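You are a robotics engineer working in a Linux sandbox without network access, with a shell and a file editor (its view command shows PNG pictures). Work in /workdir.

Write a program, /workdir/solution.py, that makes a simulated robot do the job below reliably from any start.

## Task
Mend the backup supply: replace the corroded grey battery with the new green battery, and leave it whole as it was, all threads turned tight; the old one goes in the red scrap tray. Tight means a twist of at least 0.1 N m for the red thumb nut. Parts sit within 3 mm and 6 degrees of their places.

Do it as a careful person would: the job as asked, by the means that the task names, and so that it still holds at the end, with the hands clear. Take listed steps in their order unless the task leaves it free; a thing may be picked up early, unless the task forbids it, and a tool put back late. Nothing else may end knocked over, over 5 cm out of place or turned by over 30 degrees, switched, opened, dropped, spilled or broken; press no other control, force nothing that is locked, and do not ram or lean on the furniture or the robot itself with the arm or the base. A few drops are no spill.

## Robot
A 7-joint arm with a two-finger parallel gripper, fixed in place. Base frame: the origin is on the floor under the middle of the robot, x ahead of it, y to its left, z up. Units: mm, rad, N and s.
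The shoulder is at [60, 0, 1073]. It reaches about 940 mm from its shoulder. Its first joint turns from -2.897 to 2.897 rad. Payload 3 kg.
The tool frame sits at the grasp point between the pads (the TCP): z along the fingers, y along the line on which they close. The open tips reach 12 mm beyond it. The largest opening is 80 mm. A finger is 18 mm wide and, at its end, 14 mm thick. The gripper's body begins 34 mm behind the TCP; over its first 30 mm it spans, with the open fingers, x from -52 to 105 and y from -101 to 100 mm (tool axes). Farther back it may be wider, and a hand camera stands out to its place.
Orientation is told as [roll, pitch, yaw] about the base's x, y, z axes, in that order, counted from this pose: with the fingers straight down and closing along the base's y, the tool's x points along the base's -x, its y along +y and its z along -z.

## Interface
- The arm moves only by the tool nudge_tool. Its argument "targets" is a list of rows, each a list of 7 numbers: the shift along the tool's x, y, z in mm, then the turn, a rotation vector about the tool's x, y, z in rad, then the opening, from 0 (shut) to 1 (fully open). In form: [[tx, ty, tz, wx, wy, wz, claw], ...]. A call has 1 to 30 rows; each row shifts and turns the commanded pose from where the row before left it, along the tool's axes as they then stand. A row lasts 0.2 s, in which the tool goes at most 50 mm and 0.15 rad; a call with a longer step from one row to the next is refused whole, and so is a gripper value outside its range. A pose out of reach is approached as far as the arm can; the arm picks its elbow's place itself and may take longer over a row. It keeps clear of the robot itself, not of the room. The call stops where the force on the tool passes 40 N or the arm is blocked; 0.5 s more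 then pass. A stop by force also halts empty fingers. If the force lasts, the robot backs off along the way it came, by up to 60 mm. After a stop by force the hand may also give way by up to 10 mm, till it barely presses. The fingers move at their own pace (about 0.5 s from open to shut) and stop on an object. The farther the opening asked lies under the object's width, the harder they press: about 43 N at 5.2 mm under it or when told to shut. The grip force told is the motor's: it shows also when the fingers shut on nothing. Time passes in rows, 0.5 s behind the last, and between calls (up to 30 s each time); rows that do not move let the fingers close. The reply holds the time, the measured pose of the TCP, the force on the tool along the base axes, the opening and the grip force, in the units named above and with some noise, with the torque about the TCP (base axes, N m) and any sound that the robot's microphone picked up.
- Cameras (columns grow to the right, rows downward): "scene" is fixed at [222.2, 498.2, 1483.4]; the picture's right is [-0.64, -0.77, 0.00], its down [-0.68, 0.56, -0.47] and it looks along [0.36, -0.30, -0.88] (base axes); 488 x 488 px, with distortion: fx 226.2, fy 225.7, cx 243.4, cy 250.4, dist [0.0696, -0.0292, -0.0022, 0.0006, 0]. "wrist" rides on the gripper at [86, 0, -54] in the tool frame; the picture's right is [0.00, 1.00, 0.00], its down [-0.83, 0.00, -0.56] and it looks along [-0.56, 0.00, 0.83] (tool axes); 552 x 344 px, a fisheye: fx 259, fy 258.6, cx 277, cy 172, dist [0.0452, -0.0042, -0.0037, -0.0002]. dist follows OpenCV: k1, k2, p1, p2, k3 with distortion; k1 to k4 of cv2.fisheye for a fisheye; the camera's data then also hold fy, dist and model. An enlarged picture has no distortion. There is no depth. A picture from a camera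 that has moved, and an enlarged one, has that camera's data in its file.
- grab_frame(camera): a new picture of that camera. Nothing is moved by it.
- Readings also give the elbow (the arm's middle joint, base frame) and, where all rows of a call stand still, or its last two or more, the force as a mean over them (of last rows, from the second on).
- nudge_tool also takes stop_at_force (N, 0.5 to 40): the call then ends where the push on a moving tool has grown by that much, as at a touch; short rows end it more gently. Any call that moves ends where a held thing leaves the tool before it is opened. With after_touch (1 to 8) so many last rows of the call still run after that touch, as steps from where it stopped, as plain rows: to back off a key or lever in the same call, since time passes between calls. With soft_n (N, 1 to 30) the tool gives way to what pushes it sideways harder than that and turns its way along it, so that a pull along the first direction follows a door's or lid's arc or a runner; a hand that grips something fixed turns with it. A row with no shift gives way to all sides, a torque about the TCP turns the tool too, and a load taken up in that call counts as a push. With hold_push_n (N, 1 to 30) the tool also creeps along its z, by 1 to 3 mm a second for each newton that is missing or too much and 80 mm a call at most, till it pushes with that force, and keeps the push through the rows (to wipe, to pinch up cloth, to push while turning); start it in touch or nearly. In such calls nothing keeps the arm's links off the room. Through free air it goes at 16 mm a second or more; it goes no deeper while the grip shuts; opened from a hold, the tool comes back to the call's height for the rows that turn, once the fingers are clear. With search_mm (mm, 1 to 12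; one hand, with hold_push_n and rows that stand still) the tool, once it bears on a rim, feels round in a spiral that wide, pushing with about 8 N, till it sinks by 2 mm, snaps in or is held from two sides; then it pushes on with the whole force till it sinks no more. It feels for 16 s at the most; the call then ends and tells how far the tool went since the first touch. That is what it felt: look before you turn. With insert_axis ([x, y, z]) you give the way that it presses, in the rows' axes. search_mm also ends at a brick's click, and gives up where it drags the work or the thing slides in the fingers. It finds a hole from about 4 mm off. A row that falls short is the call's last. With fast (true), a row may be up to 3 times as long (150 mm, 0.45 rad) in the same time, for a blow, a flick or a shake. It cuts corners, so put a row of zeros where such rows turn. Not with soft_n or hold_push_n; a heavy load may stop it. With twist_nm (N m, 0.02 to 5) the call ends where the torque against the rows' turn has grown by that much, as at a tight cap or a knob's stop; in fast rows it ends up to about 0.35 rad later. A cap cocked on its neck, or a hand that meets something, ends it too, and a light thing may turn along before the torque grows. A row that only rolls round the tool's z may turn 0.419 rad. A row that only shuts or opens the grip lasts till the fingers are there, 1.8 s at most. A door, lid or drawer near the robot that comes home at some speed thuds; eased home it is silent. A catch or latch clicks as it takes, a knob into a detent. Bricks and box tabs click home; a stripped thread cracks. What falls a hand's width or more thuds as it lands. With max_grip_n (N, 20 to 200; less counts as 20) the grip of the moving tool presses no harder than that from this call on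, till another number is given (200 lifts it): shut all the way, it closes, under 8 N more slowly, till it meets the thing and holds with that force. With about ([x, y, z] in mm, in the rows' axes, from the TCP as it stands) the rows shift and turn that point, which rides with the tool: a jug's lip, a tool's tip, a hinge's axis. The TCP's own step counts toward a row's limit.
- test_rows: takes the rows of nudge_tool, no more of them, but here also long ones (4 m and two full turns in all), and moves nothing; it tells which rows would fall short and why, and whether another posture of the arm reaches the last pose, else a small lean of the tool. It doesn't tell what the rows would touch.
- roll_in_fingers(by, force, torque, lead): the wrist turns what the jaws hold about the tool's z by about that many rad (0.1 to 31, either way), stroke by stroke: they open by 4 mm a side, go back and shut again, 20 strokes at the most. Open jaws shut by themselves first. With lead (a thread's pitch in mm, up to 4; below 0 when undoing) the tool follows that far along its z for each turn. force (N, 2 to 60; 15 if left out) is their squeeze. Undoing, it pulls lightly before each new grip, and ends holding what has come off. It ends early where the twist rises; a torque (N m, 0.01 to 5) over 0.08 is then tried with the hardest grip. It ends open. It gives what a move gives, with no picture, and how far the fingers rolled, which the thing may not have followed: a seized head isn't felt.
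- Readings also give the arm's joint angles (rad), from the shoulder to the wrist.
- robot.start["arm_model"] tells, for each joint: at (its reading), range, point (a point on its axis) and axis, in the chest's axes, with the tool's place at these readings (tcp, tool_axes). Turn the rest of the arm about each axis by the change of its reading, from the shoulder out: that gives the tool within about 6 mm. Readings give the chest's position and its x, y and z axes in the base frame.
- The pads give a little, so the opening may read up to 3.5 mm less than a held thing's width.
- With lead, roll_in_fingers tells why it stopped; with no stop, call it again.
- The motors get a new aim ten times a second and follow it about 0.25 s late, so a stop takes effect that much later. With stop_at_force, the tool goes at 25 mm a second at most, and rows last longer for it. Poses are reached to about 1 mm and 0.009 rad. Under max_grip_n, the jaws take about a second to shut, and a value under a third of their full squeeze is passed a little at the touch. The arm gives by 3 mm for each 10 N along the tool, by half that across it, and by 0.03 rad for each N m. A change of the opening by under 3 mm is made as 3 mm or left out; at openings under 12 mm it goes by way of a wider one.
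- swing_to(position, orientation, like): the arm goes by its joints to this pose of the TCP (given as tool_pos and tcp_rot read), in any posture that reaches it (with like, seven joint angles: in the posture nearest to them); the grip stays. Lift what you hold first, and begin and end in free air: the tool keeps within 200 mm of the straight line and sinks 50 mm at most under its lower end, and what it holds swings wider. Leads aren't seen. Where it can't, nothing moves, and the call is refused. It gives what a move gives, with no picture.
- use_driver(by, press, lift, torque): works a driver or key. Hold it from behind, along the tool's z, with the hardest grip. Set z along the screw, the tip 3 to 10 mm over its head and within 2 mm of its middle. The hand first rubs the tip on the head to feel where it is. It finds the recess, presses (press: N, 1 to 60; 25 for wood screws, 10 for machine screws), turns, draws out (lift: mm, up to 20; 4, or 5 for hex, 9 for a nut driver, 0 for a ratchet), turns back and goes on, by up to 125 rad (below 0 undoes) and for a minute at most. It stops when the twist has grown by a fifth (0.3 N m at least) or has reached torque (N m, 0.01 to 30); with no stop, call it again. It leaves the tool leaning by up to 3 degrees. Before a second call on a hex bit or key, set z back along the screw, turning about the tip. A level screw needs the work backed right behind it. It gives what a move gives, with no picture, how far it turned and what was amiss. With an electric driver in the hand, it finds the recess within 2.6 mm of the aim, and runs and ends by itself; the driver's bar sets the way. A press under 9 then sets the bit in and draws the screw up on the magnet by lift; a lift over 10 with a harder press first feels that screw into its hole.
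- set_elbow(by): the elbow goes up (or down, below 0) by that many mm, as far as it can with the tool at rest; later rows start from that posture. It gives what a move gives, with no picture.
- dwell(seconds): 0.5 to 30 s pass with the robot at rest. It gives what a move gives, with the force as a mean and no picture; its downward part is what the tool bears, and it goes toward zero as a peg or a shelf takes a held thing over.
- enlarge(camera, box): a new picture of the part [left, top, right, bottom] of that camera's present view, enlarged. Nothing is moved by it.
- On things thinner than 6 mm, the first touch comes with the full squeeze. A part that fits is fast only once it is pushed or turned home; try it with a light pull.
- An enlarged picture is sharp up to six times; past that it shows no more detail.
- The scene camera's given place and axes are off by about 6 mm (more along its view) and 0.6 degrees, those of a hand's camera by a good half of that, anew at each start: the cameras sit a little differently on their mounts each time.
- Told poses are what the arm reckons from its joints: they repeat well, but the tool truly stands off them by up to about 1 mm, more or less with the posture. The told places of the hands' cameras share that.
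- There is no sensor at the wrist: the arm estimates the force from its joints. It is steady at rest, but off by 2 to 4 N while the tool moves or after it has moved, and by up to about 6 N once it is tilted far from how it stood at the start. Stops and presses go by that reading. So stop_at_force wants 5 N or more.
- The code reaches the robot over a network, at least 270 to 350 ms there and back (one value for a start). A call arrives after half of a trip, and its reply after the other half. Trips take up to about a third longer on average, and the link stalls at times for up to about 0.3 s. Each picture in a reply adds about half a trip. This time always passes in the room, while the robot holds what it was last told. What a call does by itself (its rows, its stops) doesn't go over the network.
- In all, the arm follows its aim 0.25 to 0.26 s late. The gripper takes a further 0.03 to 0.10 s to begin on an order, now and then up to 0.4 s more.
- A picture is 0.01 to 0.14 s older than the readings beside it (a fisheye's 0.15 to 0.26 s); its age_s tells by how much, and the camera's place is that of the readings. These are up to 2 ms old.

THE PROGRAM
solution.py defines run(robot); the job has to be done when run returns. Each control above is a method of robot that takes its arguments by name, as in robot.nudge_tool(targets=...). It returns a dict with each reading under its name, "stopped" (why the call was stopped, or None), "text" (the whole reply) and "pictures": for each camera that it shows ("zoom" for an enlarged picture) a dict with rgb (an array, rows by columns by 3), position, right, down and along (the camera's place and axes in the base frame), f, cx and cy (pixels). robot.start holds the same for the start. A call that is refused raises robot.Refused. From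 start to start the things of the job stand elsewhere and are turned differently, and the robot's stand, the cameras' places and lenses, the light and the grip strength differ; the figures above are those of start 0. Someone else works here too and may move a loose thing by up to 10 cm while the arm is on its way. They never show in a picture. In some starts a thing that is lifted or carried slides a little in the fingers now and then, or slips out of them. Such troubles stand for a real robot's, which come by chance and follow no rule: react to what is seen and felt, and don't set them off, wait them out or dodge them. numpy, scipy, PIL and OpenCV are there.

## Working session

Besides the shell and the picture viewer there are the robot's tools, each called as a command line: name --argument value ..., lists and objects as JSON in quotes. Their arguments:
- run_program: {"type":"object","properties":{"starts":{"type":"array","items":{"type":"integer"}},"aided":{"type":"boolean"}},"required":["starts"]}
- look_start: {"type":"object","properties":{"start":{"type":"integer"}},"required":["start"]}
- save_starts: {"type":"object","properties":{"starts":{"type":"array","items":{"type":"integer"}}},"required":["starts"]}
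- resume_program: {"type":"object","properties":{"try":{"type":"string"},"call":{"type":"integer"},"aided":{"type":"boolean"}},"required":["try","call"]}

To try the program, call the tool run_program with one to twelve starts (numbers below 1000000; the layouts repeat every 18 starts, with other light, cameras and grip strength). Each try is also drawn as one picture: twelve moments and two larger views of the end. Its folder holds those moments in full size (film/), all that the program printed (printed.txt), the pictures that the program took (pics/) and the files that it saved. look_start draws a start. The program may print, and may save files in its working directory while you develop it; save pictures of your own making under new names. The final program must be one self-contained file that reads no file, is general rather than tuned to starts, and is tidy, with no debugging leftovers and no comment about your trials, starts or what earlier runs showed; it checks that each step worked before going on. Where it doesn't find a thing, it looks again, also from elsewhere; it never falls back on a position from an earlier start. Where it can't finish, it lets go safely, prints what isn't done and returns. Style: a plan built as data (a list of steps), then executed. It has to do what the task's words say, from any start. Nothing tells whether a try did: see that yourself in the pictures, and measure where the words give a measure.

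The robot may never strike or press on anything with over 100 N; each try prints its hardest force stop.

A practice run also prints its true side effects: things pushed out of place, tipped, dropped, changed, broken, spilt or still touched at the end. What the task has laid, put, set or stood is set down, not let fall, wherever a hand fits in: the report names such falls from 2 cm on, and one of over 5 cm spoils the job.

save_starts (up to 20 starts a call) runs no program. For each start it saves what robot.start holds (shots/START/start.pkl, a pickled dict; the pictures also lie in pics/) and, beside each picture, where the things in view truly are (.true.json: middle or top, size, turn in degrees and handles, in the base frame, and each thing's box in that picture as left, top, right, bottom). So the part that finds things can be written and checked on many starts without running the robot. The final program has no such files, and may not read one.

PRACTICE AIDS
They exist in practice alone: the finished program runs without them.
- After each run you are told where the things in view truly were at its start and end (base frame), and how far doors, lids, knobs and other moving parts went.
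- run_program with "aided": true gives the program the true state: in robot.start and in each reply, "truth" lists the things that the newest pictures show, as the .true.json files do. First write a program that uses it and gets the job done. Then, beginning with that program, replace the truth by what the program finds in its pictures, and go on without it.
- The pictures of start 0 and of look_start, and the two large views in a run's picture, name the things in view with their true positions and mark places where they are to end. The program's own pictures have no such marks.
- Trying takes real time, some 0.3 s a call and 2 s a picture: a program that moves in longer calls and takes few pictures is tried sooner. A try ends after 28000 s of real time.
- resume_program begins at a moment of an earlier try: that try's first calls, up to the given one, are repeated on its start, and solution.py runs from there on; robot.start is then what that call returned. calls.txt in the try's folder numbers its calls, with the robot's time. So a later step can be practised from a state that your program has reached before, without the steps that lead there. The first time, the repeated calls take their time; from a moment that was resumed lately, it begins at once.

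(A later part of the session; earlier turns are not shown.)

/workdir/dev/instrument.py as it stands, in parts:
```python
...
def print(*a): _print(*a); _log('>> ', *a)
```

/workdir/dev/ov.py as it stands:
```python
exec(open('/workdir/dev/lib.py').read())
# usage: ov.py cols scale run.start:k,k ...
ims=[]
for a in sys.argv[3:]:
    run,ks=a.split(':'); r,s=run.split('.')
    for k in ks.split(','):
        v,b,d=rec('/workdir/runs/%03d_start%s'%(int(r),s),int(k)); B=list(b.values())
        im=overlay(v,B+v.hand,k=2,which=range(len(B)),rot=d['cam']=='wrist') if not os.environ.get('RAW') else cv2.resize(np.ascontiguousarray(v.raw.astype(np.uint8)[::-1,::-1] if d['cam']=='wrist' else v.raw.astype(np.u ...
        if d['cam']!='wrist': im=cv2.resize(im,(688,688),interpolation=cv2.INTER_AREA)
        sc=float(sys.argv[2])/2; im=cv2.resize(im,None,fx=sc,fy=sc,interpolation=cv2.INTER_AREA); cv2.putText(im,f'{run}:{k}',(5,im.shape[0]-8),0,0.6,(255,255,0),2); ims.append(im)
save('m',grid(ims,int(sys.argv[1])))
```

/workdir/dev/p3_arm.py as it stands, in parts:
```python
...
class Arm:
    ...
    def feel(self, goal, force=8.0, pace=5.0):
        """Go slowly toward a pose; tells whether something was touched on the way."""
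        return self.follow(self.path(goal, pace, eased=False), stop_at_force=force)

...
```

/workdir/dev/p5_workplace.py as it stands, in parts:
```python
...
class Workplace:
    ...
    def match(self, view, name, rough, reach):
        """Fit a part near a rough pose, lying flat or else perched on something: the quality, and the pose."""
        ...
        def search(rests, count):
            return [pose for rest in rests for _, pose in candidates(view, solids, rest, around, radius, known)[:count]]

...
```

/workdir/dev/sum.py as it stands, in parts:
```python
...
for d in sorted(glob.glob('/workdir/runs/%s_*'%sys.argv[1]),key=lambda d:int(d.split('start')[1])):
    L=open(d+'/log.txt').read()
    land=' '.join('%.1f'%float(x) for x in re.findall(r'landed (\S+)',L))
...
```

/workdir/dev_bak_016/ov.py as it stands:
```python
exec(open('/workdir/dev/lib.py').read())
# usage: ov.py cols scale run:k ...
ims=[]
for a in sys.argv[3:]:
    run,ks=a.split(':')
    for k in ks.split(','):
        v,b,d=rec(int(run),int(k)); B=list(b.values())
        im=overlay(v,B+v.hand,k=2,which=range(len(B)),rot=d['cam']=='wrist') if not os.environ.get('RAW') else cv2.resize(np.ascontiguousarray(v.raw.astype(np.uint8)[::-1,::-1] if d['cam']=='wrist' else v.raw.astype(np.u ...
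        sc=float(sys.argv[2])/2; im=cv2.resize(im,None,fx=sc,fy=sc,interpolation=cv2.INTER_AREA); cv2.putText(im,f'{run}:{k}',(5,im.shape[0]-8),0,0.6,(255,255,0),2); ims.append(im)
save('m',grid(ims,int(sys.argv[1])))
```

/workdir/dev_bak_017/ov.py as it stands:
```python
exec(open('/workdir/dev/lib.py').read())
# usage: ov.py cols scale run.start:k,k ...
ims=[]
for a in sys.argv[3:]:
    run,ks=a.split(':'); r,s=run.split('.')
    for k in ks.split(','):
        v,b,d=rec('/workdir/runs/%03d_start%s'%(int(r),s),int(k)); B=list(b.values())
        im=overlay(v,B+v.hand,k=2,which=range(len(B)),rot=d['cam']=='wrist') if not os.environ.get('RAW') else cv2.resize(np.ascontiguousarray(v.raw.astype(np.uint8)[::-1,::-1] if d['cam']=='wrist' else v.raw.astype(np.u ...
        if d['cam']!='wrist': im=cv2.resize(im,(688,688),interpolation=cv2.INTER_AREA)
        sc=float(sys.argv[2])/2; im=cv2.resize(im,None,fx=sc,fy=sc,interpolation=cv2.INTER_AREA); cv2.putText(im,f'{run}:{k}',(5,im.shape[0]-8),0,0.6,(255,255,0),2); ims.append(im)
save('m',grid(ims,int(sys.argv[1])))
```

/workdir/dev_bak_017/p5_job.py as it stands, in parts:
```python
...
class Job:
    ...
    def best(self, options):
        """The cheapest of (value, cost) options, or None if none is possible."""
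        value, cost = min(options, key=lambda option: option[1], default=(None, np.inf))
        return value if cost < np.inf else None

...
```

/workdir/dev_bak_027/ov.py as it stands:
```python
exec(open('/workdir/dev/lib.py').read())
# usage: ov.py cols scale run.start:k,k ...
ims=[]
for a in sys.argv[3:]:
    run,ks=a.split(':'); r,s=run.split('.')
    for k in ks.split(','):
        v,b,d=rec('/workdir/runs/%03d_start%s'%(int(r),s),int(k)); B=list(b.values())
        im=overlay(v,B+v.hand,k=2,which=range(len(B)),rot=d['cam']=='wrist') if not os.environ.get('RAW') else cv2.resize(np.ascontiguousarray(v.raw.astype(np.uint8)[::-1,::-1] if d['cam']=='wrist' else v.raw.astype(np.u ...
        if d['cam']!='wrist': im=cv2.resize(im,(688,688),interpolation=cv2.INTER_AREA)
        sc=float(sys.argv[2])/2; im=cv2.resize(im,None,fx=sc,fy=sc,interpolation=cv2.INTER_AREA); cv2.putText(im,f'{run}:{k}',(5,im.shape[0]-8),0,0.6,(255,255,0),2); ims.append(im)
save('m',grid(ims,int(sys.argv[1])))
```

run_program --starts '[36,37,38,39,40,41,42,43]' --aided true

```text
start 36: the program ran to its end; ended at 757 s after 285 calls; force stops 4, the hardest at 40 N; side effects: none; picture: runs/028_start36/film.png
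truly, at the start (base frame, mm): small backup supply middle [617.0, 304.0, 791.0], turned -85.0 degrees; new green battery middle [463.0, 614.0, 766.0], turned -69.0 degrees; battery cover middle [615.0, 334.0, 820.0], turned -85.0 degrees; red thumb nut middle [619.0, 277.0, 842.0], turned -85.0 degrees; red scrap tray top [891.0, 212.0, 744.0], turned 135.0 degrees
truly, at the end (base frame, mm): small backup supply middle [616.0, 304.0, 791.0], turned -85.0 degrees; new green battery middle [463.0, 614.0, 766.0], turned -69.0 degrees; battery cover middle [399.0, 379.0, 772.0], turned -90.0 degrees; yellow battery link middle [618.0, 477.0, 760.0], turned -93.0 degrees; corroded grey battery middle [609.0, 343.0, 800.0], turned -86.0 degrees; red scrap tray top [891.0, 212.0, 744.0], turned 135.0 degrees; red scrap tray middle [891.0, 212.0, 752.0], turned -45.0 degrees; leaflet middle [961.0, 441.0, 873.0], turned -42.0 degrees
Tried to undo the thumb nut and set it aside, but the part has slipped out of the fingers.
Tried to pull out the link, but the part has slipped out of the fingers.
Tried to put the old battery in the scrap tray, but the part has slipped out of the fingers.
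Tried to put the old battery in the scrap tray, but the fingers do not get round the old battery.
Tried to put the old battery in the scrap tray, but the fingers do not get round the old battery.
Tried to put the old battery in the scrap tray, but the fingers do not get round the old battery.
Tried to put the old battery in the scrap tray, but the fingers do not get round the old battery.
Not done: put the old battery in the scrap tray; put the new battery in; plug the link in; put the cover on; turn the thumb nut on tight; make sure of the old battery in the tray; take the hand clear.

start 37: the program ran to its end; ended at 822 s after 251 calls; force stops 0; side effects: none; picture: runs/028_start37/film.png
truly, at the start (base frame, mm): small backup supply middle [274.0, 480.0, 791.0], turned -40.0 degrees; new green battery middle [274.0, 804.0, 766.0], turned 163.0 degrees; battery cover middle [251.0, 500.0, 820.0], turned -40.0 degrees; red thumb nut middle [295.0, 463.0, 842.0], turned -40.0 degrees; red scrap tray top [643.0, 460.0, 744.0], turned 135.0 degrees; red scrap tray middle [643.0, 460.0, 752.0], turned -45.0 degrees
truly, at the end (base frame, mm): 
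Tried to undo the thumb nut and set it aside, but the part has slipped out of the fingers.
Tried to lift off the cover, but the part has slipped out of the fingers.
Tried to pull out the link, but the part has slipped out of the fingers.
Tried to put the old battery in the scrap tray, but the part has slipped out of the fingers.
Tried to plug the link in, but the part has slipped out of the fingers.
Tried to plug the link in, but the part has slipped out of the fingers.
Tried to plug the link in, but the pose is out of reach.
Tried to plug the link in, but the pose is out of reach.
Tried to plug the link in, but the pose is out of reach.
Not done: plug the link in; put the cover on; turn the thumb nut on tight; make sure of the old battery in the tray; take the hand clear.

start 38: the program ran to its end; ended at 1050 s after 330 calls; force stops 0; side effects: none; picture: runs/028_start38/film.png
truly, at the start (base frame, mm): small backup supply middle [513.0, 428.0, 791.0], turned -33.0 degrees; new green battery middle [460.0, 721.0, 766.0], turned -32.0 degrees; battery cover middle [487.0, 444.0, 820.0], turned -33.0 degrees; red thumb nut middle [535.0, 413.0, 842.0], turned -33.0 degrees; red scrap tray top [785.0, 247.0, 744.0], turned 135.0 degrees
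truly, at the end (base frame, mm): small backup supply middle [511.0, 426.0, 791.0], turned -32.0 degrees; battery cover middle [485.0, 443.0, 820.0], turned -32.0 degrees; red thumb nut middle [534.0, 412.0, 842.0], turned -38.0 degrees; corroded grey battery middle [785.0, 248.0, 770.0], turned 15.0 degrees; red scrap tray top [785.0, 247.0, 744.0], turned 135.0 degrees; red scrap tray middle [785.0, 247.0, 752.0], turned -45.0 degrees; leaflet middle [846.0, 545.0, 873.0], turned -44.0 degrees
Tried to lift off the cover, but the part has slipped out of the fingers.
Tried to pull out the link, but the part has slipped out of the fingers.
Tried to put the new battery in, but the part has slipped out of the fingers.
Tried to plug the link in, but the part has slipped out of the fingers.
Tried to turn the thumb nut on tight, but the part has slipped out of the fingers.
Done: the new battery is in, the supply is closed, and the old battery is in the scrap tray.

start 39: the program ran to its end; ended at 1634 s after 501 calls; force stops 1, the hardest at 40 N; side effects: none; picture: runs/028_start39/film.png
truly, at the start (base frame, mm): small backup supply middle [437.0, -153.0, 791.0], turned -97.0 degrees; new green battery middle [608.0, 52.0, 766.0], turned -53.0 degrees; battery cover middle [440.0, -124.0, 820.0], turned -97.0 degrees; red thumb nut middle [433.0, -180.0, 842.0], turned -97.0 degrees; red scrap tray top [622.0, -307.0, 744.0], turned 18.0 degrees; red scrap tray middle [622.0, -307.0, 752.0], turned -162.0 degrees
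truly, at the end (base frame, mm): small backup supply middle [430.0, -153.0, 791.0], turned -100.0 degrees; battery cover middle [436.0, -124.0, 820.0], turned -100.0 degrees; red thumb nut middle [425.0, -180.0, 842.0], turned -109.0 degrees; corroded grey battery middle [622.0, -307.0, 770.0], turned 123.0 degrees; red scrap tray middle [622.0, -307.0, 752.0], turned -162.0 degrees
Tried to undo the thumb nut and set it aside, but the part has slipped out of the fingers.
Tried to pull out the link, but the part has slipped out of the fingers.
Tried to put the old battery in the scrap tray, but the part has slipped out of the fingers.
Tried to put the new battery in, but the part has slipped out of the fingers.
Tried to plug the link in, but the pose is out of reach.
Tried to plug the link in, but the part has slipped out of the fingers.
Tried to plug the link in, but the pose is out of reach.
Tried to put the cover on, but the part has slipped out of the fingers.
Tried to turn the thumb nut on tight, but the part has slipped out of the fingers.
Done: the new battery is in, the supply is closed, and the old battery is in the scrap tray.

start 40: the program ran to its end; ended at 1978 s after 639 calls; force stops 0; side effects: none; picture: runs/028_start40/film.png
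truly, at the start (base frame, mm): small backup supply middle [469.0, 354.0, 791.0], turned -54.0 degrees; new green battery middle [578.0, 532.0, 766.0], turned -64.0 degrees; battery cover middle [451.0, 378.0, 820.0], turned -54.0 degrees; red thumb nut middle [485.0, 332.0, 842.0], turned -54.0 degrees; red scrap tray top [750.0, 283.0, 744.0], turned 135.0 degrees
truly, at the end (base frame, mm): small backup supply middle [469.0, 354.0, 791.0], turned -55.0 degrees; battery cover middle [451.0, 378.0, 820.0], turned -55.0 degrees; red thumb nut middle [484.0, 332.0, 842.0], turned -70.0 degrees; corroded grey battery middle [751.0, 284.0, 770.0], turned -135.0 degrees; red scrap tray top [750.0, 283.0, 744.0], turned 135.0 degrees; red scrap tray middle [750.0, 283.0, 752.0], turned -45.0 degrees
Tried to undo the thumb nut and set it aside, but the part has slipped out of the fingers.
Tried to pull out the link, but the part has slipped out of the fingers.
Tried to put the old battery in the scrap tray, but the part has slipped out of the fingers.
Tried to put the old battery in the scrap tray, but the fingers cannot get at the old battery.
Tried to put the old battery in the scrap tray, but the part has slipped out of the fingers.
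Tried to put the old battery in the scrap tray, but the fingers do not get round the old battery.
Tried to put the new battery in, but the part has slipped out of the fingers.
Tried to put the new battery in, but the part has slipped out of the fingers.
Tried to plug the link in, but the part has slipped out of the fingers.
Tried to plug the link in, but the part has slipped out of the fingers.
Tried to plug the link in, but the part has slipped out of the fingers.
Tried to plug the link in, but the part has slipped out of the fingers.
Tried to put the cover on, but the part has slipped out of the fingers.
Tried to turn the thumb nut on tight, but the part has slipped out of the fingers.
Done: the new battery is in, the supply is closed, and the old battery is in the scrap tray.

start 41: the program ran to its end; ended at 943 s after 341 calls; force stops 0; side effects: none; picture: runs/028_start41/film.png
truly, at the start (base frame, mm): small backup supply middle [564.0, 380.0, 791.0], turned -46.0 degrees; new green battery middle [633.0, 548.0, 766.0], turned 176.0 degrees; battery cover middle [543.0, 401.0, 820.0], turned -46.0 degrees; red thumb nut middle [583.0, 360.0, 842.0], turned -46.0 degrees; red scrap tray top [891.0, 283.0, 744.0], turned 135.0 degrees; blue key switch middle [308.0, 725.0, 752.0], turned -45.0 degrees
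truly, at the end (base frame, mm): small backup supply middle [564.0, 379.0, 791.0], turned -46.0 degrees; new green battery middle [536.0, 408.0, 786.0], turned -46.0 degrees; battery cover middle [460.0, 641.0, 772.0], turned -150.0 degrees; yellow battery link middle [513.0, 431.0, 809.0], turned -46.0 degrees; corroded grey battery middle [874.0, 279.0, 770.0], turned 15.0 degrees; red scrap tray top [891.0, 283.0, 744.0], turned 135.0 degrees; green play keycap middle [354.0, 771.0, 745.0], turned -45.0 degrees; blue key switch middle [308.0, 725.0, 752.0], turned -45.0 degrees; plain silver knob middle [396.0, 813.0, 748.0], turned -45.0 degrees; grey skip keycap middle [322.0, 803.0, 745.0], turned -45.0 degrees; red key switch middle [276.0, 757.0, 752.0], turned -45.0 degrees; gold thumb nut middle [364.0, 845.0, 747.0], turned -45.0 degrees; white back keycap middle [290.0, 834.0, 745.0], turned -45.0 degrees; yellow key switch middle [244.0, 788.0, 752.0], turned -45.0 degrees; plain silver knob middle [332.0, 877.0, 748.0], turned -45.0 degrees; orange pause keycap middle [258.0, 866.0, 745.0], turned -45.0 degrees
Tried to undo the thumb nut and set it aside, but the part has slipped out of the fingers.
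Tried to lift off the cover, but the part has slipped out of the fingers.
Tried to pull out the link, but the part has slipped out of the fingers.
Tried to put the old battery in the scrap tray, but the part has slipped out of the fingers.
Tried to put the new battery in, but the part has slipped out of the fingers.
Tried to plug the link in, but the part has slipped out of the fingers.
Tried to put the cover on, but the part has slipped out of the fingers.
Tried to put the cover on, but the cover does not find its seat.
Tried to put the cover on, but the cover does not find its seat.
Tried to put the cover on, but the cover does not find its seat.
Tried to put the cover on, but the cover does not find its seat.
Not done: put the cover on; turn the thumb nut on tight; make sure of the old battery in the tray; take the hand clear.

start 42: the program ran to its end; ended at 1710 s after 571 calls; force stops 0; side effects: none; picture: runs/028_start42/film.png
truly, at the start (base frame, mm): small backup supply middle [494.0, -168.0, 791.0], turned -94.0 degrees; new green battery middle [702.0, 64.0, 766.0], turned 132.0 degrees; battery cover middle [497.0, -138.0, 820.0], turned -94.0 degrees; red thumb nut middle [492.0, -195.0, 842.0], turned -94.0 degrees; red scrap tray top [680.0, -430.0, 744.0], turned 90.0 degrees
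truly, at the end (base frame, mm): small backup supply middle [492.0, -166.0, 791.0], turned -95.0 degrees; battery cover middle [495.0, -136.0, 820.0], turned -95.0 degrees; red thumb nut middle [490.0, -193.0, 842.0], turned 170.0 degrees; corroded grey battery middle [669.0, -415.0, 770.0], turned -180.0 degrees; red scrap tray top [680.0, -430.0, 744.0], turned 90.0 degrees; red scrap tray middle [680.0, -430.0, 752.0], turned -90.0 degrees
Tried to undo the thumb nut and set it aside, but the part has slipped out of the fingers.
Tried to lift off the cover, but the part has slipped out of the fingers.
Tried to pull out the link, but the part has slipped out of the fingers.
Tried to put the old battery in the scrap tray, but the part has slipped out of the fingers.
Tried to put the old battery in the scrap tray, but the part has slipped out of the fingers.
Tried to put the new battery in, but the part has slipped out of the fingers.
Tried to put the new battery in, but the part has slipped out of the fingers.
Tried to plug the link in, but the part has slipped out of the fingers.
Tried to put the cover on, but the part has slipped out of the fingers.
Tried to turn the thumb nut on tight, but the part has slipped out of the fingers.
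Done: the new battery is in, the supply is closed, and the old battery is in the scrap tray.

start 43: the program ran to its end; ended at 1329 s after 394 calls; force stops 0; side effects: none; picture: runs/028_start43/film.png
truly, at the start (base frame, mm): small backup supply middle [504.0, -148.0, 791.0], turned -82.0 degrees; new green battery middle [709.0, 119.0, 766.0], turned 89.0 degrees; battery cover middle [500.0, -118.0, 820.0], turned -82.0 degrees; red thumb nut middle [508.0, -174.0, 842.0], turned -82.0 degrees; red scrap tray top [630.0, -430.0, 744.0], turned 90.0 degrees
truly, at the end (base frame, mm): small backup supply middle [503.0, -147.0, 791.0], turned -83.0 degrees; battery cover middle [500.0, -117.0, 820.0], turned -83.0 degrees; red thumb nut middle [506.0, -174.0, 842.0], turned -12.0 degrees; corroded grey battery middle [631.0, -430.0, 770.0], turned 0.0 degrees; red scrap tray top [630.0, -430.0, 744.0], turned 90.0 degrees; red scrap tray middle [630.0, -430.0, 752.0], turned -90.0 degrees; leaflet middle [872.0, -174.0, 873.0], turned -98.0 degrees
Tried to undo the thumb nut and set it aside, but the part has slipped out of the fingers.
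Tried to lift off the cover, but the part has slipped out of the fingers.
Tried to pull out the link, but the part has slipped out of the fingers.
Tried to put the old battery in the scrap tray, but the part has slipped out of the fingers.
Tried to put the new battery in, but the part has slipped out of the fingers.
Tried to plug the link in, but the part has slipped out of the fingers.
Tried to turn the thumb nut on tight, but the part has slipped out of the fingers.
Done: the new battery is in, the supply is closed, and the old battery is in the scrap tray.
```

```bash
cd /workdir && cat > dev/ev.py <<'E'
"""ev.py RUN START [from_call to_call] [a]: key events only; 'a' also lists the moves"""
import sys,re,glob
run,st=sys.argv[1:3]; lo,hi=(int(sys.argv[3]),int(sys.argv[4])) if len(sys.argv)>4 else (0,9999); al='a' in sys.argv[5:]
L=open(glob.glob(f'/workdir/runs/{int(run):03d}_start{st}')[0]+'/log.txt').read().splitlines(); n=0; best=None; pic=''
def flush():
    global best
    if best: print('  ',pic,best[1][:135]); best=None
for l in L:
    m=re.match(r'\s+#(\d+) ',l)
    if m: n=int(m[1])
    if not lo<=n<=hi: continue
    s=l.strip()
    if s.startswith('match'):
        q=float(re.search(r' q (\S+)',s)[1]); s=re.sub(r' sups \S+| moved \S+| \(\S+s\)|match |reach ','',s)
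        if best is None or q>best[0]: best=(q,s)
        continue
    if s.startswith('spot'): 
        flush(); print('   ',s[:90]); continue
    flush()
    if 'picture' in s[:16]: pic='#%d p%s'%(n,s.split()[2]); continue
    if m:
        s=re.sub(r"\{'mean force.*| M\[[^]]*\]| j357 \[[^]]*\]|'| t\d+\.\d|, .sum.: \[[^]]*\]",'',s).replace(',','').replace('stop_at_force','saf')
        if al or re.search('stopped|reach|heard|TOUCH|hold_push',s): print('  ',s[:170])
    elif s and not s.startswith('!!'): print(('' if s[0] in '=>' else '    ')+(pic+' ' if s.startswith('held') else '')+s[:160])
flush()
E
python3 dev/ev.py 28 36 | sed -n '/== put the old/,$p' | head -50
```

```text
== put the old battery in the scrap tray (call 102, t 403.4)
    grasp old battery [0.0 0.0 46.0|0.0 22.9 180.0] w43 posture [612.25  -0.39   1.03   0.02] (0.4s)
   #105 p24 supply 4.0 q 0.88 [616.6 304.8 740.3|0.0 0.0 -85.5] err -0.4 0.8 0.8 yaw -0.5 tilt 0
   #107 p25 supply 4.0 q 0.88 [616.6 304.9 740.4|0.0 0.1 -85.5] err -0.4 0.9 0.9 yaw -0.5 tilt 0
>>  DROP old battery at [613.9 344.8 841.8|-0.1 0.2 -85.4] in supply [-40.1 0.4 101.3|-0.1 0.2 0.0]
>>  Tried to put the old battery in the scrap tray, but the part has slipped out of the fingers.
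   #116 p26 old battery 12.0 q 0.89 [621.5 343.5 777.8|30.8 -0.4 -86.0] err -1.0 -0.3 0.4 yaw 0.0 tilt 34
== put the old battery in the scrap tray (call 116, t 431.7)
    grasp old battery [-1.8 0.0 42.9|15.5 6.0 -180.0] w43 posture [528.42  -0.52   0.45   0.22] (0.5s)
   #119 p27 old battery 4.0 q 0.82 [623.7 346.1 776.7|33.4 0.6 -85.7] err 0.3 1.8 -1.4 yaw 0.3 tilt 34
   #121 p28 old battery 4.0 q 0.77 [623.7 346.2 778.1|33.7 -0.6 -85.9] err 0.1 2.4 -0.1 yaw 0.1 tilt 34
   #122 nudge {saf: 8.0 n: 10 o: 63} -> [598.5 346.8 820.0] [-0.321 0.092 1.583] F[0.7 0.0 1.5] w62.8 stopped in row 10: the force on the tool passed its limit at 40 N (the 
    grasp old battery [0.0 0.0 43.0|15.5 0.0 180.0] w43 posture [514.12  -0.54   0.28   0.2 ] (0.5s)
   #127 p29 old battery 4.0 q 0.84 [623.8 345.5 777.8|34.0 0.9 -85.6] err 0.2 1.1 -0.4 yaw 0.4 tilt 34
   #129 p30 old battery 4.0 q 0.83 [623.8 344.9 778.7|34.0 0.2 -85.7] err 0.1 0.7 0.5 yaw 0.3 tilt 34
   #130 nudge {saf: 8.0 n: 10 o: 63} -> [598.4 343.4 819.5] [-0.323 -0.003 1.644] F[1.0 -1.2 1.0] w62.8 TOUCH {stops so far: 1 the hardest at 40 N}
    grasp old battery [0.0 0.0 43.0|15.5 0.0 180.0] w43 posture [510.81  -0.54   0.26   0.19] (0.5s)
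   #135 p31 old battery 4.0 q 0.74 [623.4 346.7 776.5|32.7 -0.3 -86.0] err 0.2 2.8 -1.4 yaw 0.0 tilt 34
   #137 p32 old battery 4.0 q 0.84 [624.1 345.1 778.7|34.0 0.3 -85.7] err 0.4 0.9 0.5 yaw 0.3 tilt 34
   #138 nudge {saf: 8.0 n: 9 o: 63} -> [598.0 343.5 818.8] [-0.304 -0.002 1.648] F[-0.6 -1.3 -0.5] w62.8 stopped in row 9: the force on the tool passed its limit at 40 N (th
    grasp old battery [0.0 0.0 43.0|15.5 0.0 180.0] w43 posture [511.07  -0.54   0.26   0.19] (0.5s)
   #143 p33 old battery 4.0 q 0.75 [624.0 346.9 776.5|33.8 -0.2 -85.9] err 0.3 2.9 -1.7 yaw 0.1 tilt 34
   #145 p34 old battery 4.0 q 0.82 [623.8 344.9 778.8|33.9 0.3 -85.7] err 0.2 0.7 0.6 yaw 0.3 tilt 34
   #146 nudge {saf: 8.0 n: 9 o: 63} -> [598.7 342.5 819.3] [-0.32 -0.003 1.646] F[1.4 0.1 1.1] w62.7 TOUCH {stops so far: 2 the hardest at 40 N}
    grasp old battery [0.0 0.0 43.0|15.5 0.0 180.0] w43 posture [510.86  -0.54   0.26   0.19] (0.5s)
   #151 p35 old battery 4.0 q 0.73 [624.1 346.5 777.2|34.2 -0.3 -86.0] err 0.3 2.6 -1.0 yaw 0.0 tilt 34
   #153 p36 old battery 4.0 q 0.82 [623.9 345.3 778.6|34.0 0.3 -85.7] err 0.2 1.0 0.4 yaw 0.3 tilt 34
   #154 nudge {saf: 8.0 n: 10 o: 63} -> [598.6 343.9 819.6] [-0.328 -0.003 1.646] F[-0.3 -1.0 0.6] w62.7 TOUCH {stops so far: 2 the hardest at 40 N}
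>>  Tried to put the old battery in the scrap tray, but the fingers do not get round the old battery.
   #158 p37 old battery 4.0 q 0.89 [624.3 345.8 777.6|33.4 1.0 -85.2] err 0.8 1.2 -0.5 yaw 0.8 tilt 34
== put the old battery in the scrap tray (call 158, t 512.3)
    grasp old battery [0.0 0.0 43.0|15.5 0.0 180.0] w43 posture [510.58  -0.48   0.25   0.13] (0.5s)
   #161 p38 old battery 4.0 q 0.77 [624.0 346.8 776.9|33.8 -0.2 -86.0] err 0.3 2.8 -1.3 yaw -0.0 tilt 34
   #163 p39 old battery 4.0 q 0.83 [623.6 345.0 778.9|33.9 0.3 -85.7] err -0.0 0.8 0.7 yaw 0.3 tilt 34
   #164 nudge {saf: 8.0 n: 9 o: 63} -> [598.6 344.1 819.2] [-0.319 0.0 1.642] F[-0.5 1.2 0.5] w62.7 TOUCH {stops so far: 2 the hardest at 40 N}
    grasp old battery [0.0 0.0 43.0|15.5 0.0 180.0] w43 posture [510.71  -0.53   0.26   0.18] (0.6s)
   #169 p40 old battery 4.0 q 0.76 [623.5 346.5 776.4|32.9 -0.3 -86.0] err 0.2 2.6 -1.5 yaw 0.0 tilt 34
   #171 p41 old battery 4.0 q 0.82 [623.6 345.0 778.8|34.0 0.2 -85.7] err -0.1 0.8 0.6 yaw 0.3 tilt 34
   #172 nudge {saf: 8.0 n: 9 o: 63} -> [597.8 342.5 818.7] [-0.311 0.002 1.653] F[0.6 -1.5 -1.1] w62.8 TOUCH {stops so far: 2 the hardest at 40 N}
    grasp old battery [0.0 0.0 43.0|15.5 0.0 180.0] w43 posture [510.65  -0.54   0.26   0.19] (0.5s)
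   #177 p42 old battery 4.0 q 0.74 [623.7 346.7 776.4|33.0 -0.3 -86.0] err 0.3 2.8 -1.6 yaw 0.0 tilt 34
   #179 p43 old battery 4.0 q 0.83 [623.7 344.5 778.8|34.1 0.3 -85.7] err 0.0 0.3 0.6 yaw 0.3 tilt 34
   #180 nudge {saf: 8.0 n: 9 o: 63} -> [598.8 343.1 819.1] [-0.314 0.0 1.644] F[0.8 -1.4 1.1] w62.8 stopped in row 9: the force on the tool passed its limit at 40 N (the rea
    grasp old battery [0.0 0.0 43.0|15.5 0.0 180.0] w43 posture [510.4   -0.54   0.26   0.19] (0.4s)
   #185 p44 old battery 4.0 q 0.76 [623.9 346.8 776.3|33.6 -0.1 -85.9] err 0.4 2.8 -1.8 yaw 0.1 tilt 34
   #187 p45 old battery 4.0 q 0.84 [623.8 345.0 779.0|34.1 0.2 -85.7] err 0.1 0.8 0.8 yaw 0.3 tilt 34
   #188 nudge {saf: 8.0 n: 9 o: 63} -> [597.8 343.1 819.5] [-0.327 0.0 1.646] F[1.7 -0.2 0.0] w62.8 TOUCH {stops so far: 3 the hardest at 40 N}
    grasp old battery [0.0 0.0 43.0|15.5 0.0 180.0] w43 posture [510.72  -0.55   0.26   0.2 ] (0.4s)
   #193 p46 old battery 4.0 q 0.74 [624.0 346.8 776.6|33.6 -0.2 -85.9] err 0.4 2.8 -1.5 yaw 0.1 tilt 34
   #195 p47 old battery 4.0 q 0.84 [623.7 345.0 778.6|34.0 0.3 -85.6] err -0.0 0.8 0.4 yaw 0.4 tilt 34
```

```bash
cd /workdir && python3 dev/ov.py 3 1 28.36:26,28,30; grep "#122 \|#130 " runs/028_start36/log.txt | cut -c1-700; python3 dev/ev.py 28 36 0 102 | grep -A12 DROP | cut -c1-150 | head -40
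```

```text
  #122 t446.8 nudge {'stop_at_force': 8.0, 'n': 10, 'sum': [-0.43, -0.58, 27.12, 0.01, 0.02, 0.0], 'o': 63} -> [598.5, 346.8, 820.0] [-0.321, 0.092, 1.583] F[0.7, 0.0, 1.5] M[0.1, 0.09, 0.16] w62.8 j357 [-0.0, -0.64, -0.45] stopped in row 10: the force on the tool passed its limit at 40 N (the readings are from after the stop); the commanded pose is now the measured one {'stops so far': '1, the hardest at 40 N', 'stopped in row 10': 'the force on the tool passed its limit at 40 N (the readings are from after the stop); the commanded pose is now the measured one'}
  #130 t460.9 nudge {'stop_at_force': 8.0, 'n': 10, 'sum': [-0.48, 0.37, 28.45, -0.0, 0.01, 0.0], 'o': 63} -> [598.4, 343.4, 819.5] [-0.323, -0.003, 1.644] F[1.0, -1.2, 1.0] M[0.32, -0.09, 0.32] w62.8 j357 [0.03, -0.59, -0.56] TOUCH {'stops so far': '1, the hardest at 40 N'}
>>  DROP nut at [645.3 180.9 872.1|0.1 -0.4 -23.8] in supply [125.6 17.6 131.7|0.0 -0.4 61.5]
>>  Tried to undo the thumb nut and set it aside, but the part has slipped out of the fingers.
   #39 p10 nut 4.0 q 0.00 [659.8 131.3 740.0|0.0 0.0 -85.3] err 26.8 -91.7 -47.5 yaw -58.3 tilt 0
    spot nut False [659.8 131.3 740.0|0.0 0.0 -85.3] (8.9s)
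   #41 p11 nut 4.0 q 0.00 [659.8 131.3 740.0|0.0 0.0 -85.3] err 26.8 -91.7 -47.5 yaw -58.3 tilt 0
    spot nut False [659.8 131.3 740.0|0.0 0.0 -85.3] (8.7s)
   #45 p12 nut 12.0 q 0.97 [633.2 223.7 788.9|0.0 -0.0 -85.4] err 0.2 0.7 1.4 yaw -58.4 tilt 0
== undo the thumb nut and set it aside (call 45, t 293.5)
    grasp nut [0.0 0.0 15.0|0.0 0.0 180.0] w18 posture [530.77  -0.     0.58  -0.49] (0.1s)
   #49 p13 nut 4.0 q 0.93 [633.7 223.2 788.9|0.0 0.0 -85.3] err 0.7 0.2 1.4 yaw -58.3 tilt 0
   #51 p14 nut 4.0 q 0.96 [633.7 222.8 788.9|-0.0 0.0 -85.6] err 0.7 -0.2 1.4 yaw -58.6 tilt 0
    parking nut [680.0 80.0 740.0|0.0 0.0 -90.0] room 100 (2.3s)
    #60 p15 held nut seen True sups 100 tool in part [0.3 -0.0 14.9|-0.0 -0.1 -180.0] err -0.0 -0.3 0.5 yaw -58.2 tilt 0
--
>>  DROP link at [600.6 512.0 872.0|0.0 -0.0 -89.8] in supply [-207.9 -0.3 132.0|0.0 -0.1 -4.2]
   #98 nudge {n: 8 o: 31} -> [599.7 520.1 911.6] [0.007 0.009 0.003] F[0.8 -0.4 0.1] w31.3  {heard: thud}
>>  Tried to pull out the link, but the part has slipped out of the fingers.
   #102 p23 link 12.0 q 0.92 [618.3 477.8 740.0|-0.0 0.0 -92.6] err 0.3 0.8 0.5 yaw 0.4 tilt 0
== pull out the link (call 102, t 403.4)
== put the old battery in the scrap tray (call 102, t 403.4)
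    grasp old battery [0.0 0.0 46.0|0.0 22.9 180.0] w43 posture [612.25  -0.39   1.03   0.02] (0.4s)
```

View /workdir/pics/m.png

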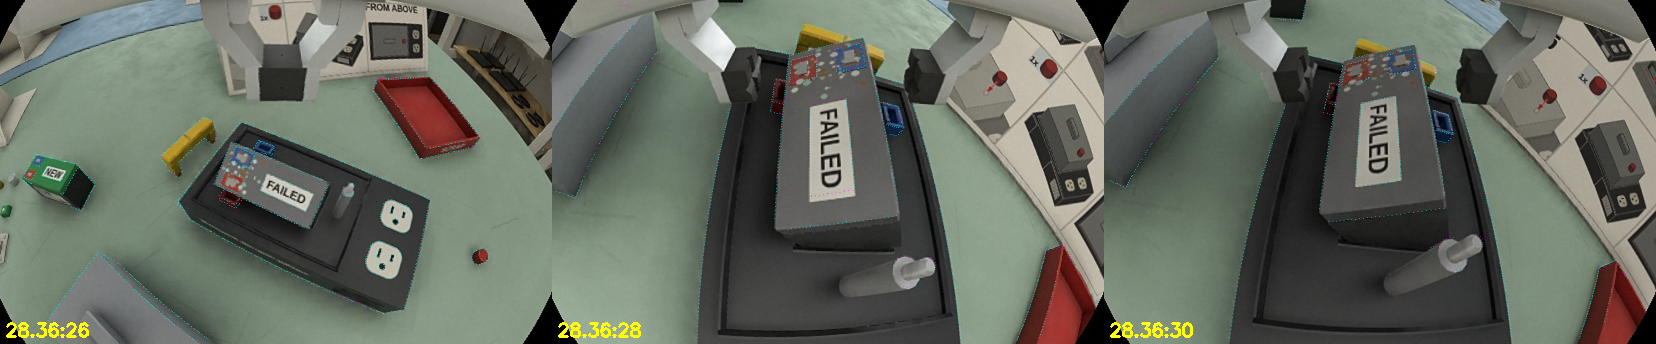

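```bash
cd /workdir && python3 dev/ev.py 28 37 | sed -n '/== plug the link/,$p' | cut -c1-200| head -60
```

```text
== plug the link in (call 150, t 536.3)
    grasp link [-7.8 13.7 34.0|90.0 -0.0 -102.0] w14 posture [684.21   0.15   1.09  -1.71] (0.2s)
   #154 p35 link 4.0 q 0.77 [384.6 673.4 749.0|134.6 90.0 62.0] 
   #156 p36 link 4.0 q 0.71 [384.5 672.9 748.9|125.1 90.0 52.5] 
>>  DROP link at [384.9 672.5 833.0|179.2 89.6 106.4] in supply [-39.1 217.7 93.2|170.7 89.6 138.0]
>>  Tried to plug the link in, but the part has slipped out of the fingers.
   #166 p37 link 4.0 q 0.84 [390.5 669.4 749.0|-59.7 90.0 -141.6] 
== plug the link in (call 166, t 573.2)
    grasp link [-7.6 14.5 34.0|90.0 -0.0 -108.0] w14 posture [689.27   0.26   1.17  -1.61] (0.0s)
   #170 p38 link 12.0 q 0.66 [390.8 670.0 748.9|-90.5 -90.0 -171.5] 
    spot link True [390.8 670.0 748.9|102.9 90.0 20.9] (9.0s)
   #172 p39 link 4.0 q 0.72 [390.6 670.1 748.7|104.4 90.0 22.6] 
    parking link [480.0 279.5 780.0|90.0 0.0 180.0] room 142 (4.0s)
    #183 p40 held link seen True sups 0/60/52/56 tool in part [-5.0 14.1 33.5|90.0 0.0 -109.0]
   #187 nudge {saf: 6.0 n: 13 o: 0} -> [485.2 313.7 795.4] [-0.009 1.241 -0.002] F[-0.5 2.0 1.5] w14.1 TOUCH
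    landed 1.32 over
   #191 p41 link 12.0 q 0.66 [479.8 280.2 780.0|-90.0 0.0 -1.0] 
    spot link True [479.8 280.2 780.0|90.0 -0.0 179.1] (8.2s)
    grasp link [-0.0 2.9 38.0|0.0 -36.0 -90.0] w18 posture [594.45  -0.55   1.47   0.38] (0.0s)
   #195 p42 link 4.0 q 0.82 [478.7 280.5 780.0|90.0 0.0 179.4] 
   #197 p43 link 4.0 q 0.83 [479.1 280.9 779.8|90.0 0.0 -179.8] 
    parking link [560.0 240.0 740.0|0.0 0.0 -90.0] room 139 (2.6s)
    #204 p44 held link seen True sups 0/60/60/80 tool in part [-0.1 11.9 38.6|-1.1 -22.1 -90.3]
   #208 nudge {saf: 6.0 n: 12 o: 0} -> [573.3 240.6 783.2] [-0.021 -0.389 -3.138] F[-0.5 -0.1 -0.1] w17.2 TOUCH
    landed 4.62 over
   #212 p45 link 4.0 q 0.93 [557.7 241.7 740.0|0.0 -0.0 -90.6] 
    grasp link [0.0 0.0 39.0|0.0 0.0 90.0] w18 posture [473.43  -0.     0.42   1.25] (0.1s)
   #217 p46 link 4.0 q 0.94 [558.6 241.2 740.0|0.0 0.0 -90.5] 
   #219 p47 link 4.0 q 0.76 [558.8 241.2 739.8|-0.0 -0.0 -90.6] 
   #225 nudge {n: 20 o: 0} -> [455.2 328.0 910.9] [-0.005 0.002 0.262] F[-2.0 1.4 1.1] w0.0 stopped in row 8: the held thing left the tool; the commanded pose is now the mea
>>  Tried to plug the link in, but the part has slipped out of the fingers.
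   #228 p48 link 4.0 q 0.87 [460.9 401.9 749.0|-103.4 90.0 -172.3] 
    spot link True [460.9 401.9 749.0|-80.5 90.0 -149.4] (3.8s)
== plug the link in (call 228, t 743.9)
    grasp link [-7.8 13.7 34.0|90.0 -0.0 -102.0] w14 posture [530.96   0.1    0.72  -2.1 ] (0.1s)
   #232 p49 link 4.0 q 0.65 [460.9 402.9 749.0|121.7 90.0 53.4] 
    spot link True [460.9 402.9 749.0|121.7 90.0 53.4] (10.1s)
   #234 p50 link 4.0 q 0.72 [460.4 402.8 748.9|-111.2 90.0 -179.6] 
    parking link [480.0 259.5 780.0|90.0 0.0 180.0] room 163 (3.9s)
    #243 p51 held link seen True sups 7/54/45/68 tool in part [-7.3 18.4 32.8|87.4 -0.5 -102.0]
   #245 nudge {saf: 6.0 n: 12 o: 0} -> [487.2 292.9 794.1] [-0.005 1.363 0.04] F[0.0 -0.1 0.7] w14.1 TOUCH
    landed -4.26 over
   #247 nudge {n: 4 o: 32} -> [524.7 294.5 802.0] [0.0 1.36 0.046] F[0.8 1.7 2.8] w32.1  {out of reach approached as far as the arm can: row 4 (row 4: the arm is stretched; 
>>  Tried to plug the link in, but the pose is out of reach.
   #248 nudge {n: 4 o: 32} -> [525.2 293.0 802.0] [-0.004 1.361 0.04] F[0.2 0.4 2.7] w32.1  {out of reach approached as far as the arm can: row 1 (row 1: the arm is stretche
>>  Tried to plug the link in, but the pose is out of reach.
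   #249 nudge {n: 4 o: 32} -> [526.2 293.5 803.3] [0.002 1.36 0.044] F[1.4 0.8 1.7] w32.1  {out of reach approached as far as the arm can: row 1 (row 1: the arm is stretched
>>  Tried to plug the link in, but the pose is out of reach.
   #250 nudge {n: 4 o: 32} -> [527.0 293.6 804.9] [0.002 1.358 0.042] F[0.7 -1.1 -0.1] w32.1  {out of reach approached as far as the arm can: row 1 (row 1: the arm is stretc
   #251 nudge {n: 4 o: 32} -> [528.1 292.5 804.7] [0.0 1.354 0.04] F[0.4 -0.3 -1.0] w32.1  {out of reach approached as far as the arm can: row 1 (row 1: the arm is stretched
>>  Not done: plug the link in; put the cover on; turn the thumb nut on tight; make sure of the old battery in the tray; take the hand clear.
```

```bash
cd /workdir && python3 dev/ev.py 28 41 | sed -n '/== put the cover/,$p' | cut -c1-200| head -40
```

```text
== put the cover on (call 257, t 700.6)
    grasp cover [-3.0 0.0 62.0|0.0 0.0 180.0] w16 posture [507.55  -0.     0.53  -0.68] (0.1s)
   #261 p57 cover 4.0 q 0.86 [299.9 540.4 740.2|0.0 -0.0 -30.0] err -0.1 -0.6 0.7 yaw 0.0 tilt 0
   #263 p58 cover 4.0 q 0.81 [300.0 540.1 740.2|0.0 0.0 -30.0] err 0.0 -0.9 0.7 yaw 0.0 tilt 0
>>  DROP cover at [437.2 454.2 872.1|-0.1 0.0 -38.0] in supply [-142.6 -39.0 132.2|-0.0 -0.0 7.9]
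>>  Tried to put the cover on, but the part has slipped out of the fingers.
   #272 p59 cover 4.0 q 0.81 [386.7 451.2 764.5|-0.0 19.1 157.1] err 0.9 -0.6 0.2 yaw -179.9 tilt 19
    spot cover True [386.7 451.2 764.5|-0.0 19.1 157.1] (42.5s)
== put the cover on (call 272, t 732.3)
    grasp cover [-3.0 0.0 62.0|0.0 0.0 0.0] w16 posture [469.02  -0.64   0.56  -0.39] (0.1s)
   #275 p60 cover 4.0 q 0.86 [386.4 451.4 764.7|0.1 19.0 157.1] err 0.6 -0.5 0.5 yaw -179.9 tilt 19
   #277 p61 cover 4.0 q 0.85 [386.2 451.5 764.7|-0.2 19.0 157.1] err 0.4 -0.5 0.4 yaw -179.9 tilt 19
    #286 p62 held cover seen True sups 93 tool in part [-4.2 -0.1 62.4|-0.0 0.2 0.1] err 0.5 -0.8 -0.5 yaw 179.9 tilt 0
   #286 p62 supply 4.0 q 0.97 [564.0 378.6 740.0|-0.0 0.0 -46.0] err 0.0 -0.4 0.5 yaw -0.0 tilt 0
   #291 nudge {saf: 7.0 n: 16 o: 0} -> [541.0 402.7 860.9] [0.005 -0.005 -0.8] F[2.8 1.9 -0.4] w15.7 TOUCH
    landed 10.50 over
   #292 nudge {hold_push_n: 9 search_mm: 4 insert_axis: [0.00499997916669271 -0.004999916667083333 0.9999750002083327] n: 5 o: 0} -> [538.4 405.6 856.5] [-0.005 -0.058 -0.81
   #293 nudge {hold_push_n: 2 soft_n: 3 n: 5 o: 0} -> [538.5 405.6 856.4] [-0.005 -0.059 -0.814] F[0.7 1.3 1.5] w15.7  
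>>  Tried to put the cover on, but the cover does not find its seat.
== put the cover on (call 295, t 818.9)
    #297 p63 held cover seen True sups 49/96 tool in part [-4.5 0.0 62.5|0.0 1.3 -0.0] err 0.7 -1.0 -0.3 yaw -180.0 tilt 1
   #297 p63 supply 4.0 q 0.92 [563.9 378.7 740.0|-0.0 0.0 -46.0] err -0.1 -0.3 0.5 yaw 0.0 tilt 0
   #303 nudge {saf: 7.0 n: 17 o: 0} -> [540.4 404.0 860.8] [-0.004 0.016 -0.804] F[0.4 3.0 0.8] w15.7 TOUCH
    landed 10.27 over
   #304 nudge {hold_push_n: 9 search_mm: 4 insert_axis: [-0.015999317342071412 0.003999477345629743 0.9998640037652868] n: 5 o: 0} -> [541.2 399.4 856.3] [0.013 0.023 -0.824
   #305 nudge {hold_push_n: 2 soft_n: 3 n: 5 o: 0} -> [541.3 399.4 856.2] [0.013 0.023 -0.824] F[4.6 4.8 0.2] w15.7  
>>  Tried to put the cover on, but the cover does not find its seat.
== put the cover on (call 307, t 853.2)
    #309 p64 held cover seen True sups 28/88 tool in part [-4.0 -0.1 61.6|-0.0 5.8 0.1] err -0.1 -0.5 0.4 yaw 179.8 tilt 4
   #309 p64 supply 4.0 q 0.87 [563.8 378.6 740.1|-0.0 0.0 -46.1] err -0.2 -0.4 0.6 yaw -0.1 tilt 0
   #316 nudge {saf: 7.0 n: 16 o: 0} -> [540.4 403.5 860.6] [0.002 0.105 -0.801] F[3.0 2.9 -1.2] w15.7 TOUCH
    landed 10.90 over
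   #317 nudge {hold_push_n: 9 search_mm: 4 insert_axis: [-0.10480716882888247 -0.0019889837995071824 0.9944905737640348] n: 5 o: 0} -> [543.4 396.1 857.0] [0.023 0.051 -0.78
   #318 nudge {hold_push_n: 2 soft_n: 3 n: 5 o: 0} -> [544.5 398.6 856.1] [-0.007 0.042 -0.775] F[5.7 5.2 1.0] w15.7  
>>  Tried to put the cover on, but the cover does not find its seat.
== put the cover on (call 320, t 888.7)
    #322 p65 held cover seen True sups 43/85/62/65 tool in part [-3.5 -0.3 62.0|-0.1 7.3 0.6] err -0.1 -0.0 -0.4 yaw 179.7 tilt 2
   #322 p65 supply 4.0 q 0.95 [563.8 378.5 740.0|-0.0 -0.0 -46.0] err -0.2 -0.5 0.5 yaw 0.0 tilt 0
   #326 nudge {saf: 7.0 n: 16 o: 0} -> [540.4 402.3 860.1] [-0.002 0.122 -0.787] F[3.4 0.1 0.6] w15.7 TOUCH
    landed 10.10 over
```

```bash
cd /workdir && for s in 38 39 40 42 43; do echo "#### $s"; python3 dev/ev.py 28 $s | grep "^>>\|passed its\|out of reach\|False\|grasp .*|[^0]\|landed -\|landed [2-9]" | grep -v "slipped out\|Done" | sed 's/ at \[[^]]*\] in supply//; s/posture.*//; s/F\[.*out of reach approached as far as the arm can//' | cut -c1-130; done
```

```text
#### 38
>>  DROP cover [-20.7 -166.9 132.0|-0.1 -0.0 2.4]
>>  DROP link [-221.4 -4.6 131.8|0.0 -0.0 2.6]
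    grasp new battery [1.8 0.0 42.9|-8.0 -6.0 180.0] w43 
>>  DROP new battery [-260.9 100.9 131.9|-0.9 -0.4 51.0]
    landed 24.16 over
>>  DROP link [-168.3 -5.6 131.5|0.1 -0.1 15.3]
    grasp link [-7.6 -14.5 34.0|90.0 -0.0 -72.0] w14 
    grasp link [-7.6 -14.5 34.0|-90.0 -0.0 108.0] w14 
    landed -2.33 over
    landed 2.10 over
>>  DROP nut [192.3 -173.6 117.5|-0.1 -0.0 0.1]
    landed 4.77 over
#### 39
>>  DROP nut [16.7 19.1 132.3|0.2 -0.2 48.8]
    landed -0.55 over
>>  DROP link [-74.5 46.7 132.3|0.0 0.1 1.6]
    landed -0.30 over
>>  DROP old battery [29.1 95.9 142.0|1.2 11.4 -59.7]
    spot old battery False [532.2 -206.7 740.0|-0.0 -0.0 -164.3] (19.4s)
    spot old battery False [532.2 -206.7 740.0|-0.0 -0.0 -164.3] (16.9s)
    spot old battery False [532.2 -206.7 740.0|-0.0 -0.0 -164.3] (16.7s)
    grasp old battery [3.5 0.0 9.4|180.0 12.0 180.0] w43 
>>  DROP new battery [-224.5 144.6 102.1|0.1 0.1 43.2]
   #247 nudge {n: 1 o: 0} -> [606.7 48.6 786.3] [0.002 0.201 2.22] F[-2.2 -0.2 -0.3] w43.4 stopped in row 1: the force on the tool
    grasp link [-7.3 15.3 34.0|90.0 -0.0 -114.0] w14 
    landed -2.25 over
   #287 nudge {n: 17 o: 32} -> [698.5 -53.8 895.6] [-0.021 0.82 0.297] : row 12 (row 12: the arm is st
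>>  Tried to plug the link in, but the pose is out of reach.
>>  DROP link [-78.3 46.5 132.2|-0.0 -0.1 -4.9]
    grasp link [-7.6 14.5 34.0|90.0 -0.0 -108.0] w14 
    landed -3.87 over
   #355 nudge {n: 17 o: 32} -> [681.8 52.4 895.1] [-0.002 0.902 0.463] : row 15 (row 15: the arm is st
>>  Tried to plug the link in, but the pose is out of reach.
>>  DROP cover [-351.9 -41.3 30.8|0.1 -0.1 37.4]
    landed -0.43 over
>>  DROP nut [45.5 5.8 132.3|0.0 0.0 0.0]
    landed 4.27 over
#### 40
>>  DROP nut [37.5 -0.9 132.2|-0.5 0.3 -73.0]
>>  DROP link [-245.4 -57.7 132.1|-0.0 -0.0 24.4]
>>  DROP old battery [-16.3 16.4 132.7|-0.6 0.7 6.1]
    spot old battery False [516.2 363.3 788.1|0.0 -0.0 -38.2] (38.1s)
>>  Tried to put the old battery in the scrap tray, but the fingers cannot get at the old battery.
    grasp old battery [-1.3 -11.9 26.0|-90.0 -0.0 174.0] w52 
    grasp old battery [-1.3 -11.9 26.0|82.0 -0.0 -6.0] w52 
    grasp old battery [-0.0 -12.0 26.0|82.0 0.0 -0.0] w52 
    grasp old battery [-1.3 -11.9 26.0|90.0 -0.0 -6.0] w52 
    landed -0.37 over
    grasp old battery [-6.0 -10.4 26.0|90.0 -0.0 -30.0] w52 
    grasp old battery [-4.9 -11.0 26.0|90.0 -0.0 -24.0] w52 
    grasp old battery [-17.0 0.0 26.0|-180.0 90.0 0.0] w43 
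    grasp old battery [-17.0 0.0 26.0|-180.0 90.0 0.0] w43 
>>  Tried to put the old battery in the scrap tray, but the fingers do not get round the old battery.
>>  DROP new battery [-56.4 20.5 131.9|0.0 0.0 -1.1]
    grasp new battery [2.5 -11.7 26.0|-90.0 0.0 -168.0] w52 
    grasp new battery [2.5 -11.7 26.0|-90.0 0.0 -168.0] w52 
    landed -0.90 over
    landed 2.99 over
    grasp link [-7.6 14.5 34.0|90.0 -0.0 -108.0] w14 
    grasp link [-7.6 14.5 34.0|90.0 -0.0 -108.0] w14 
>>  DROP link [-246.6 -228.3 40.0|-135.7 89.9 -153.8]
    grasp link [-7.6 14.5 34.0|90.0 -0.0 -108.0] w14 
    landed -3.14 over
    grasp link [-0.0 -36.0 17.8|180.0 -42.0 -90.0] w17 
    landed -0.22 over
>>  DROP cover [15.0 0.0 132.0|-0.0 0.0 -0.0]
>>  DROP nut [261.6 -4.0 83.6|0.1 -0.5 0.1]
    grasp nut [-0.0 7.5 6.7|180.0 84.0 -90.0] w18 
    grasp nut [-0.9 9.0 7.5|90.0 -0.0 -174.0] w15 
    landed -0.82 over
    landed 7.17 over
#### 42
>>  DROP nut [4.8 136.1 132.1|-0.2 -0.1 14.7]
>>  DROP cover [4.3 -1.6 132.4|-0.5 -0.2 0.3]
>>  DROP link [-83.8 213.3 132.5|0.1 -0.0 4.4]
>>  DROP old battery [62.2 76.1 134.4|0.3 2.8 -32.6]
    grasp old battery [0.0 -12.0 26.0|-90.0 0.0 -180.0] w52 
    grasp old battery [2.5 -11.7 26.0|-90.0 0.0 -168.0] w52 
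>>  DROP new battery [-130.5 86.9 140.7|1.2 9.9 -55.9]
    grasp new battery [-1.3 11.9 26.0|90.0 -0.0 -174.0] w52 
    landed -1.16 over
    grasp new battery [-6.0 10.4 26.0|-90.0 -0.0 30.0] w52 
    grasp new battery [-3.7 11.4 26.0|-90.0 -0.0 18.0] w52 
    grasp link [-8.0 12.0 34.0|-90.0 -0.0 90.0] w14 
>>  DROP link [-88.5 196.5 111.5|158.0 89.7 -174.3]
    grasp link [-8.0 12.0 34.0|-90.0 -0.0 90.0] w14 
    landed -0.12 over
    grasp link [-7.6 14.5 34.0|90.0 -0.0 -108.0] w14 
    landed -2.36 over
>>  DROP cover [15.0 -0.0 132.4|0.0 -0.0 0.0]
    landed -0.13 over
>>  DROP nut [7.0 113.5 83.5|-0.0 -0.4 -0.0]
    landed -1.38 over
    landed 4.18 over
#### 43
>>  DROP nut [24.5 2.9 131.9|0.5 -0.5 -71.1]
>>  DROP cover [86.6 -68.7 132.2|0.0 0.1 -55.6]
>>  DROP link [-100.6 166.1 132.0|-0.0 -0.0 -6.1]
>>  DROP old battery [75.9 34.5 135.8|0.7 4.4 -39.4]
    grasp old battery [-2.5 -11.7 26.0|90.0 -0.0 -12.0] w52 
    landed -0.01 over
>>  DROP new battery [-129.2 121.4 147.4|1.9 17.9 -84.8]
    grasp link [-7.8 13.7 34.0|-90.0 -0.0 78.0] w14 
>>  DROP link [-264.1 6.5 141.8|72.2 89.5 104.5]
    grasp link [-7.3 15.3 34.0|90.0 -0.0 -114.0] w14 
    landed -1.60 over
>>  DROP nut [-5.6 178.3 64.0|-0.1 -0.0 0.0]
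    landed 4.69 over
```

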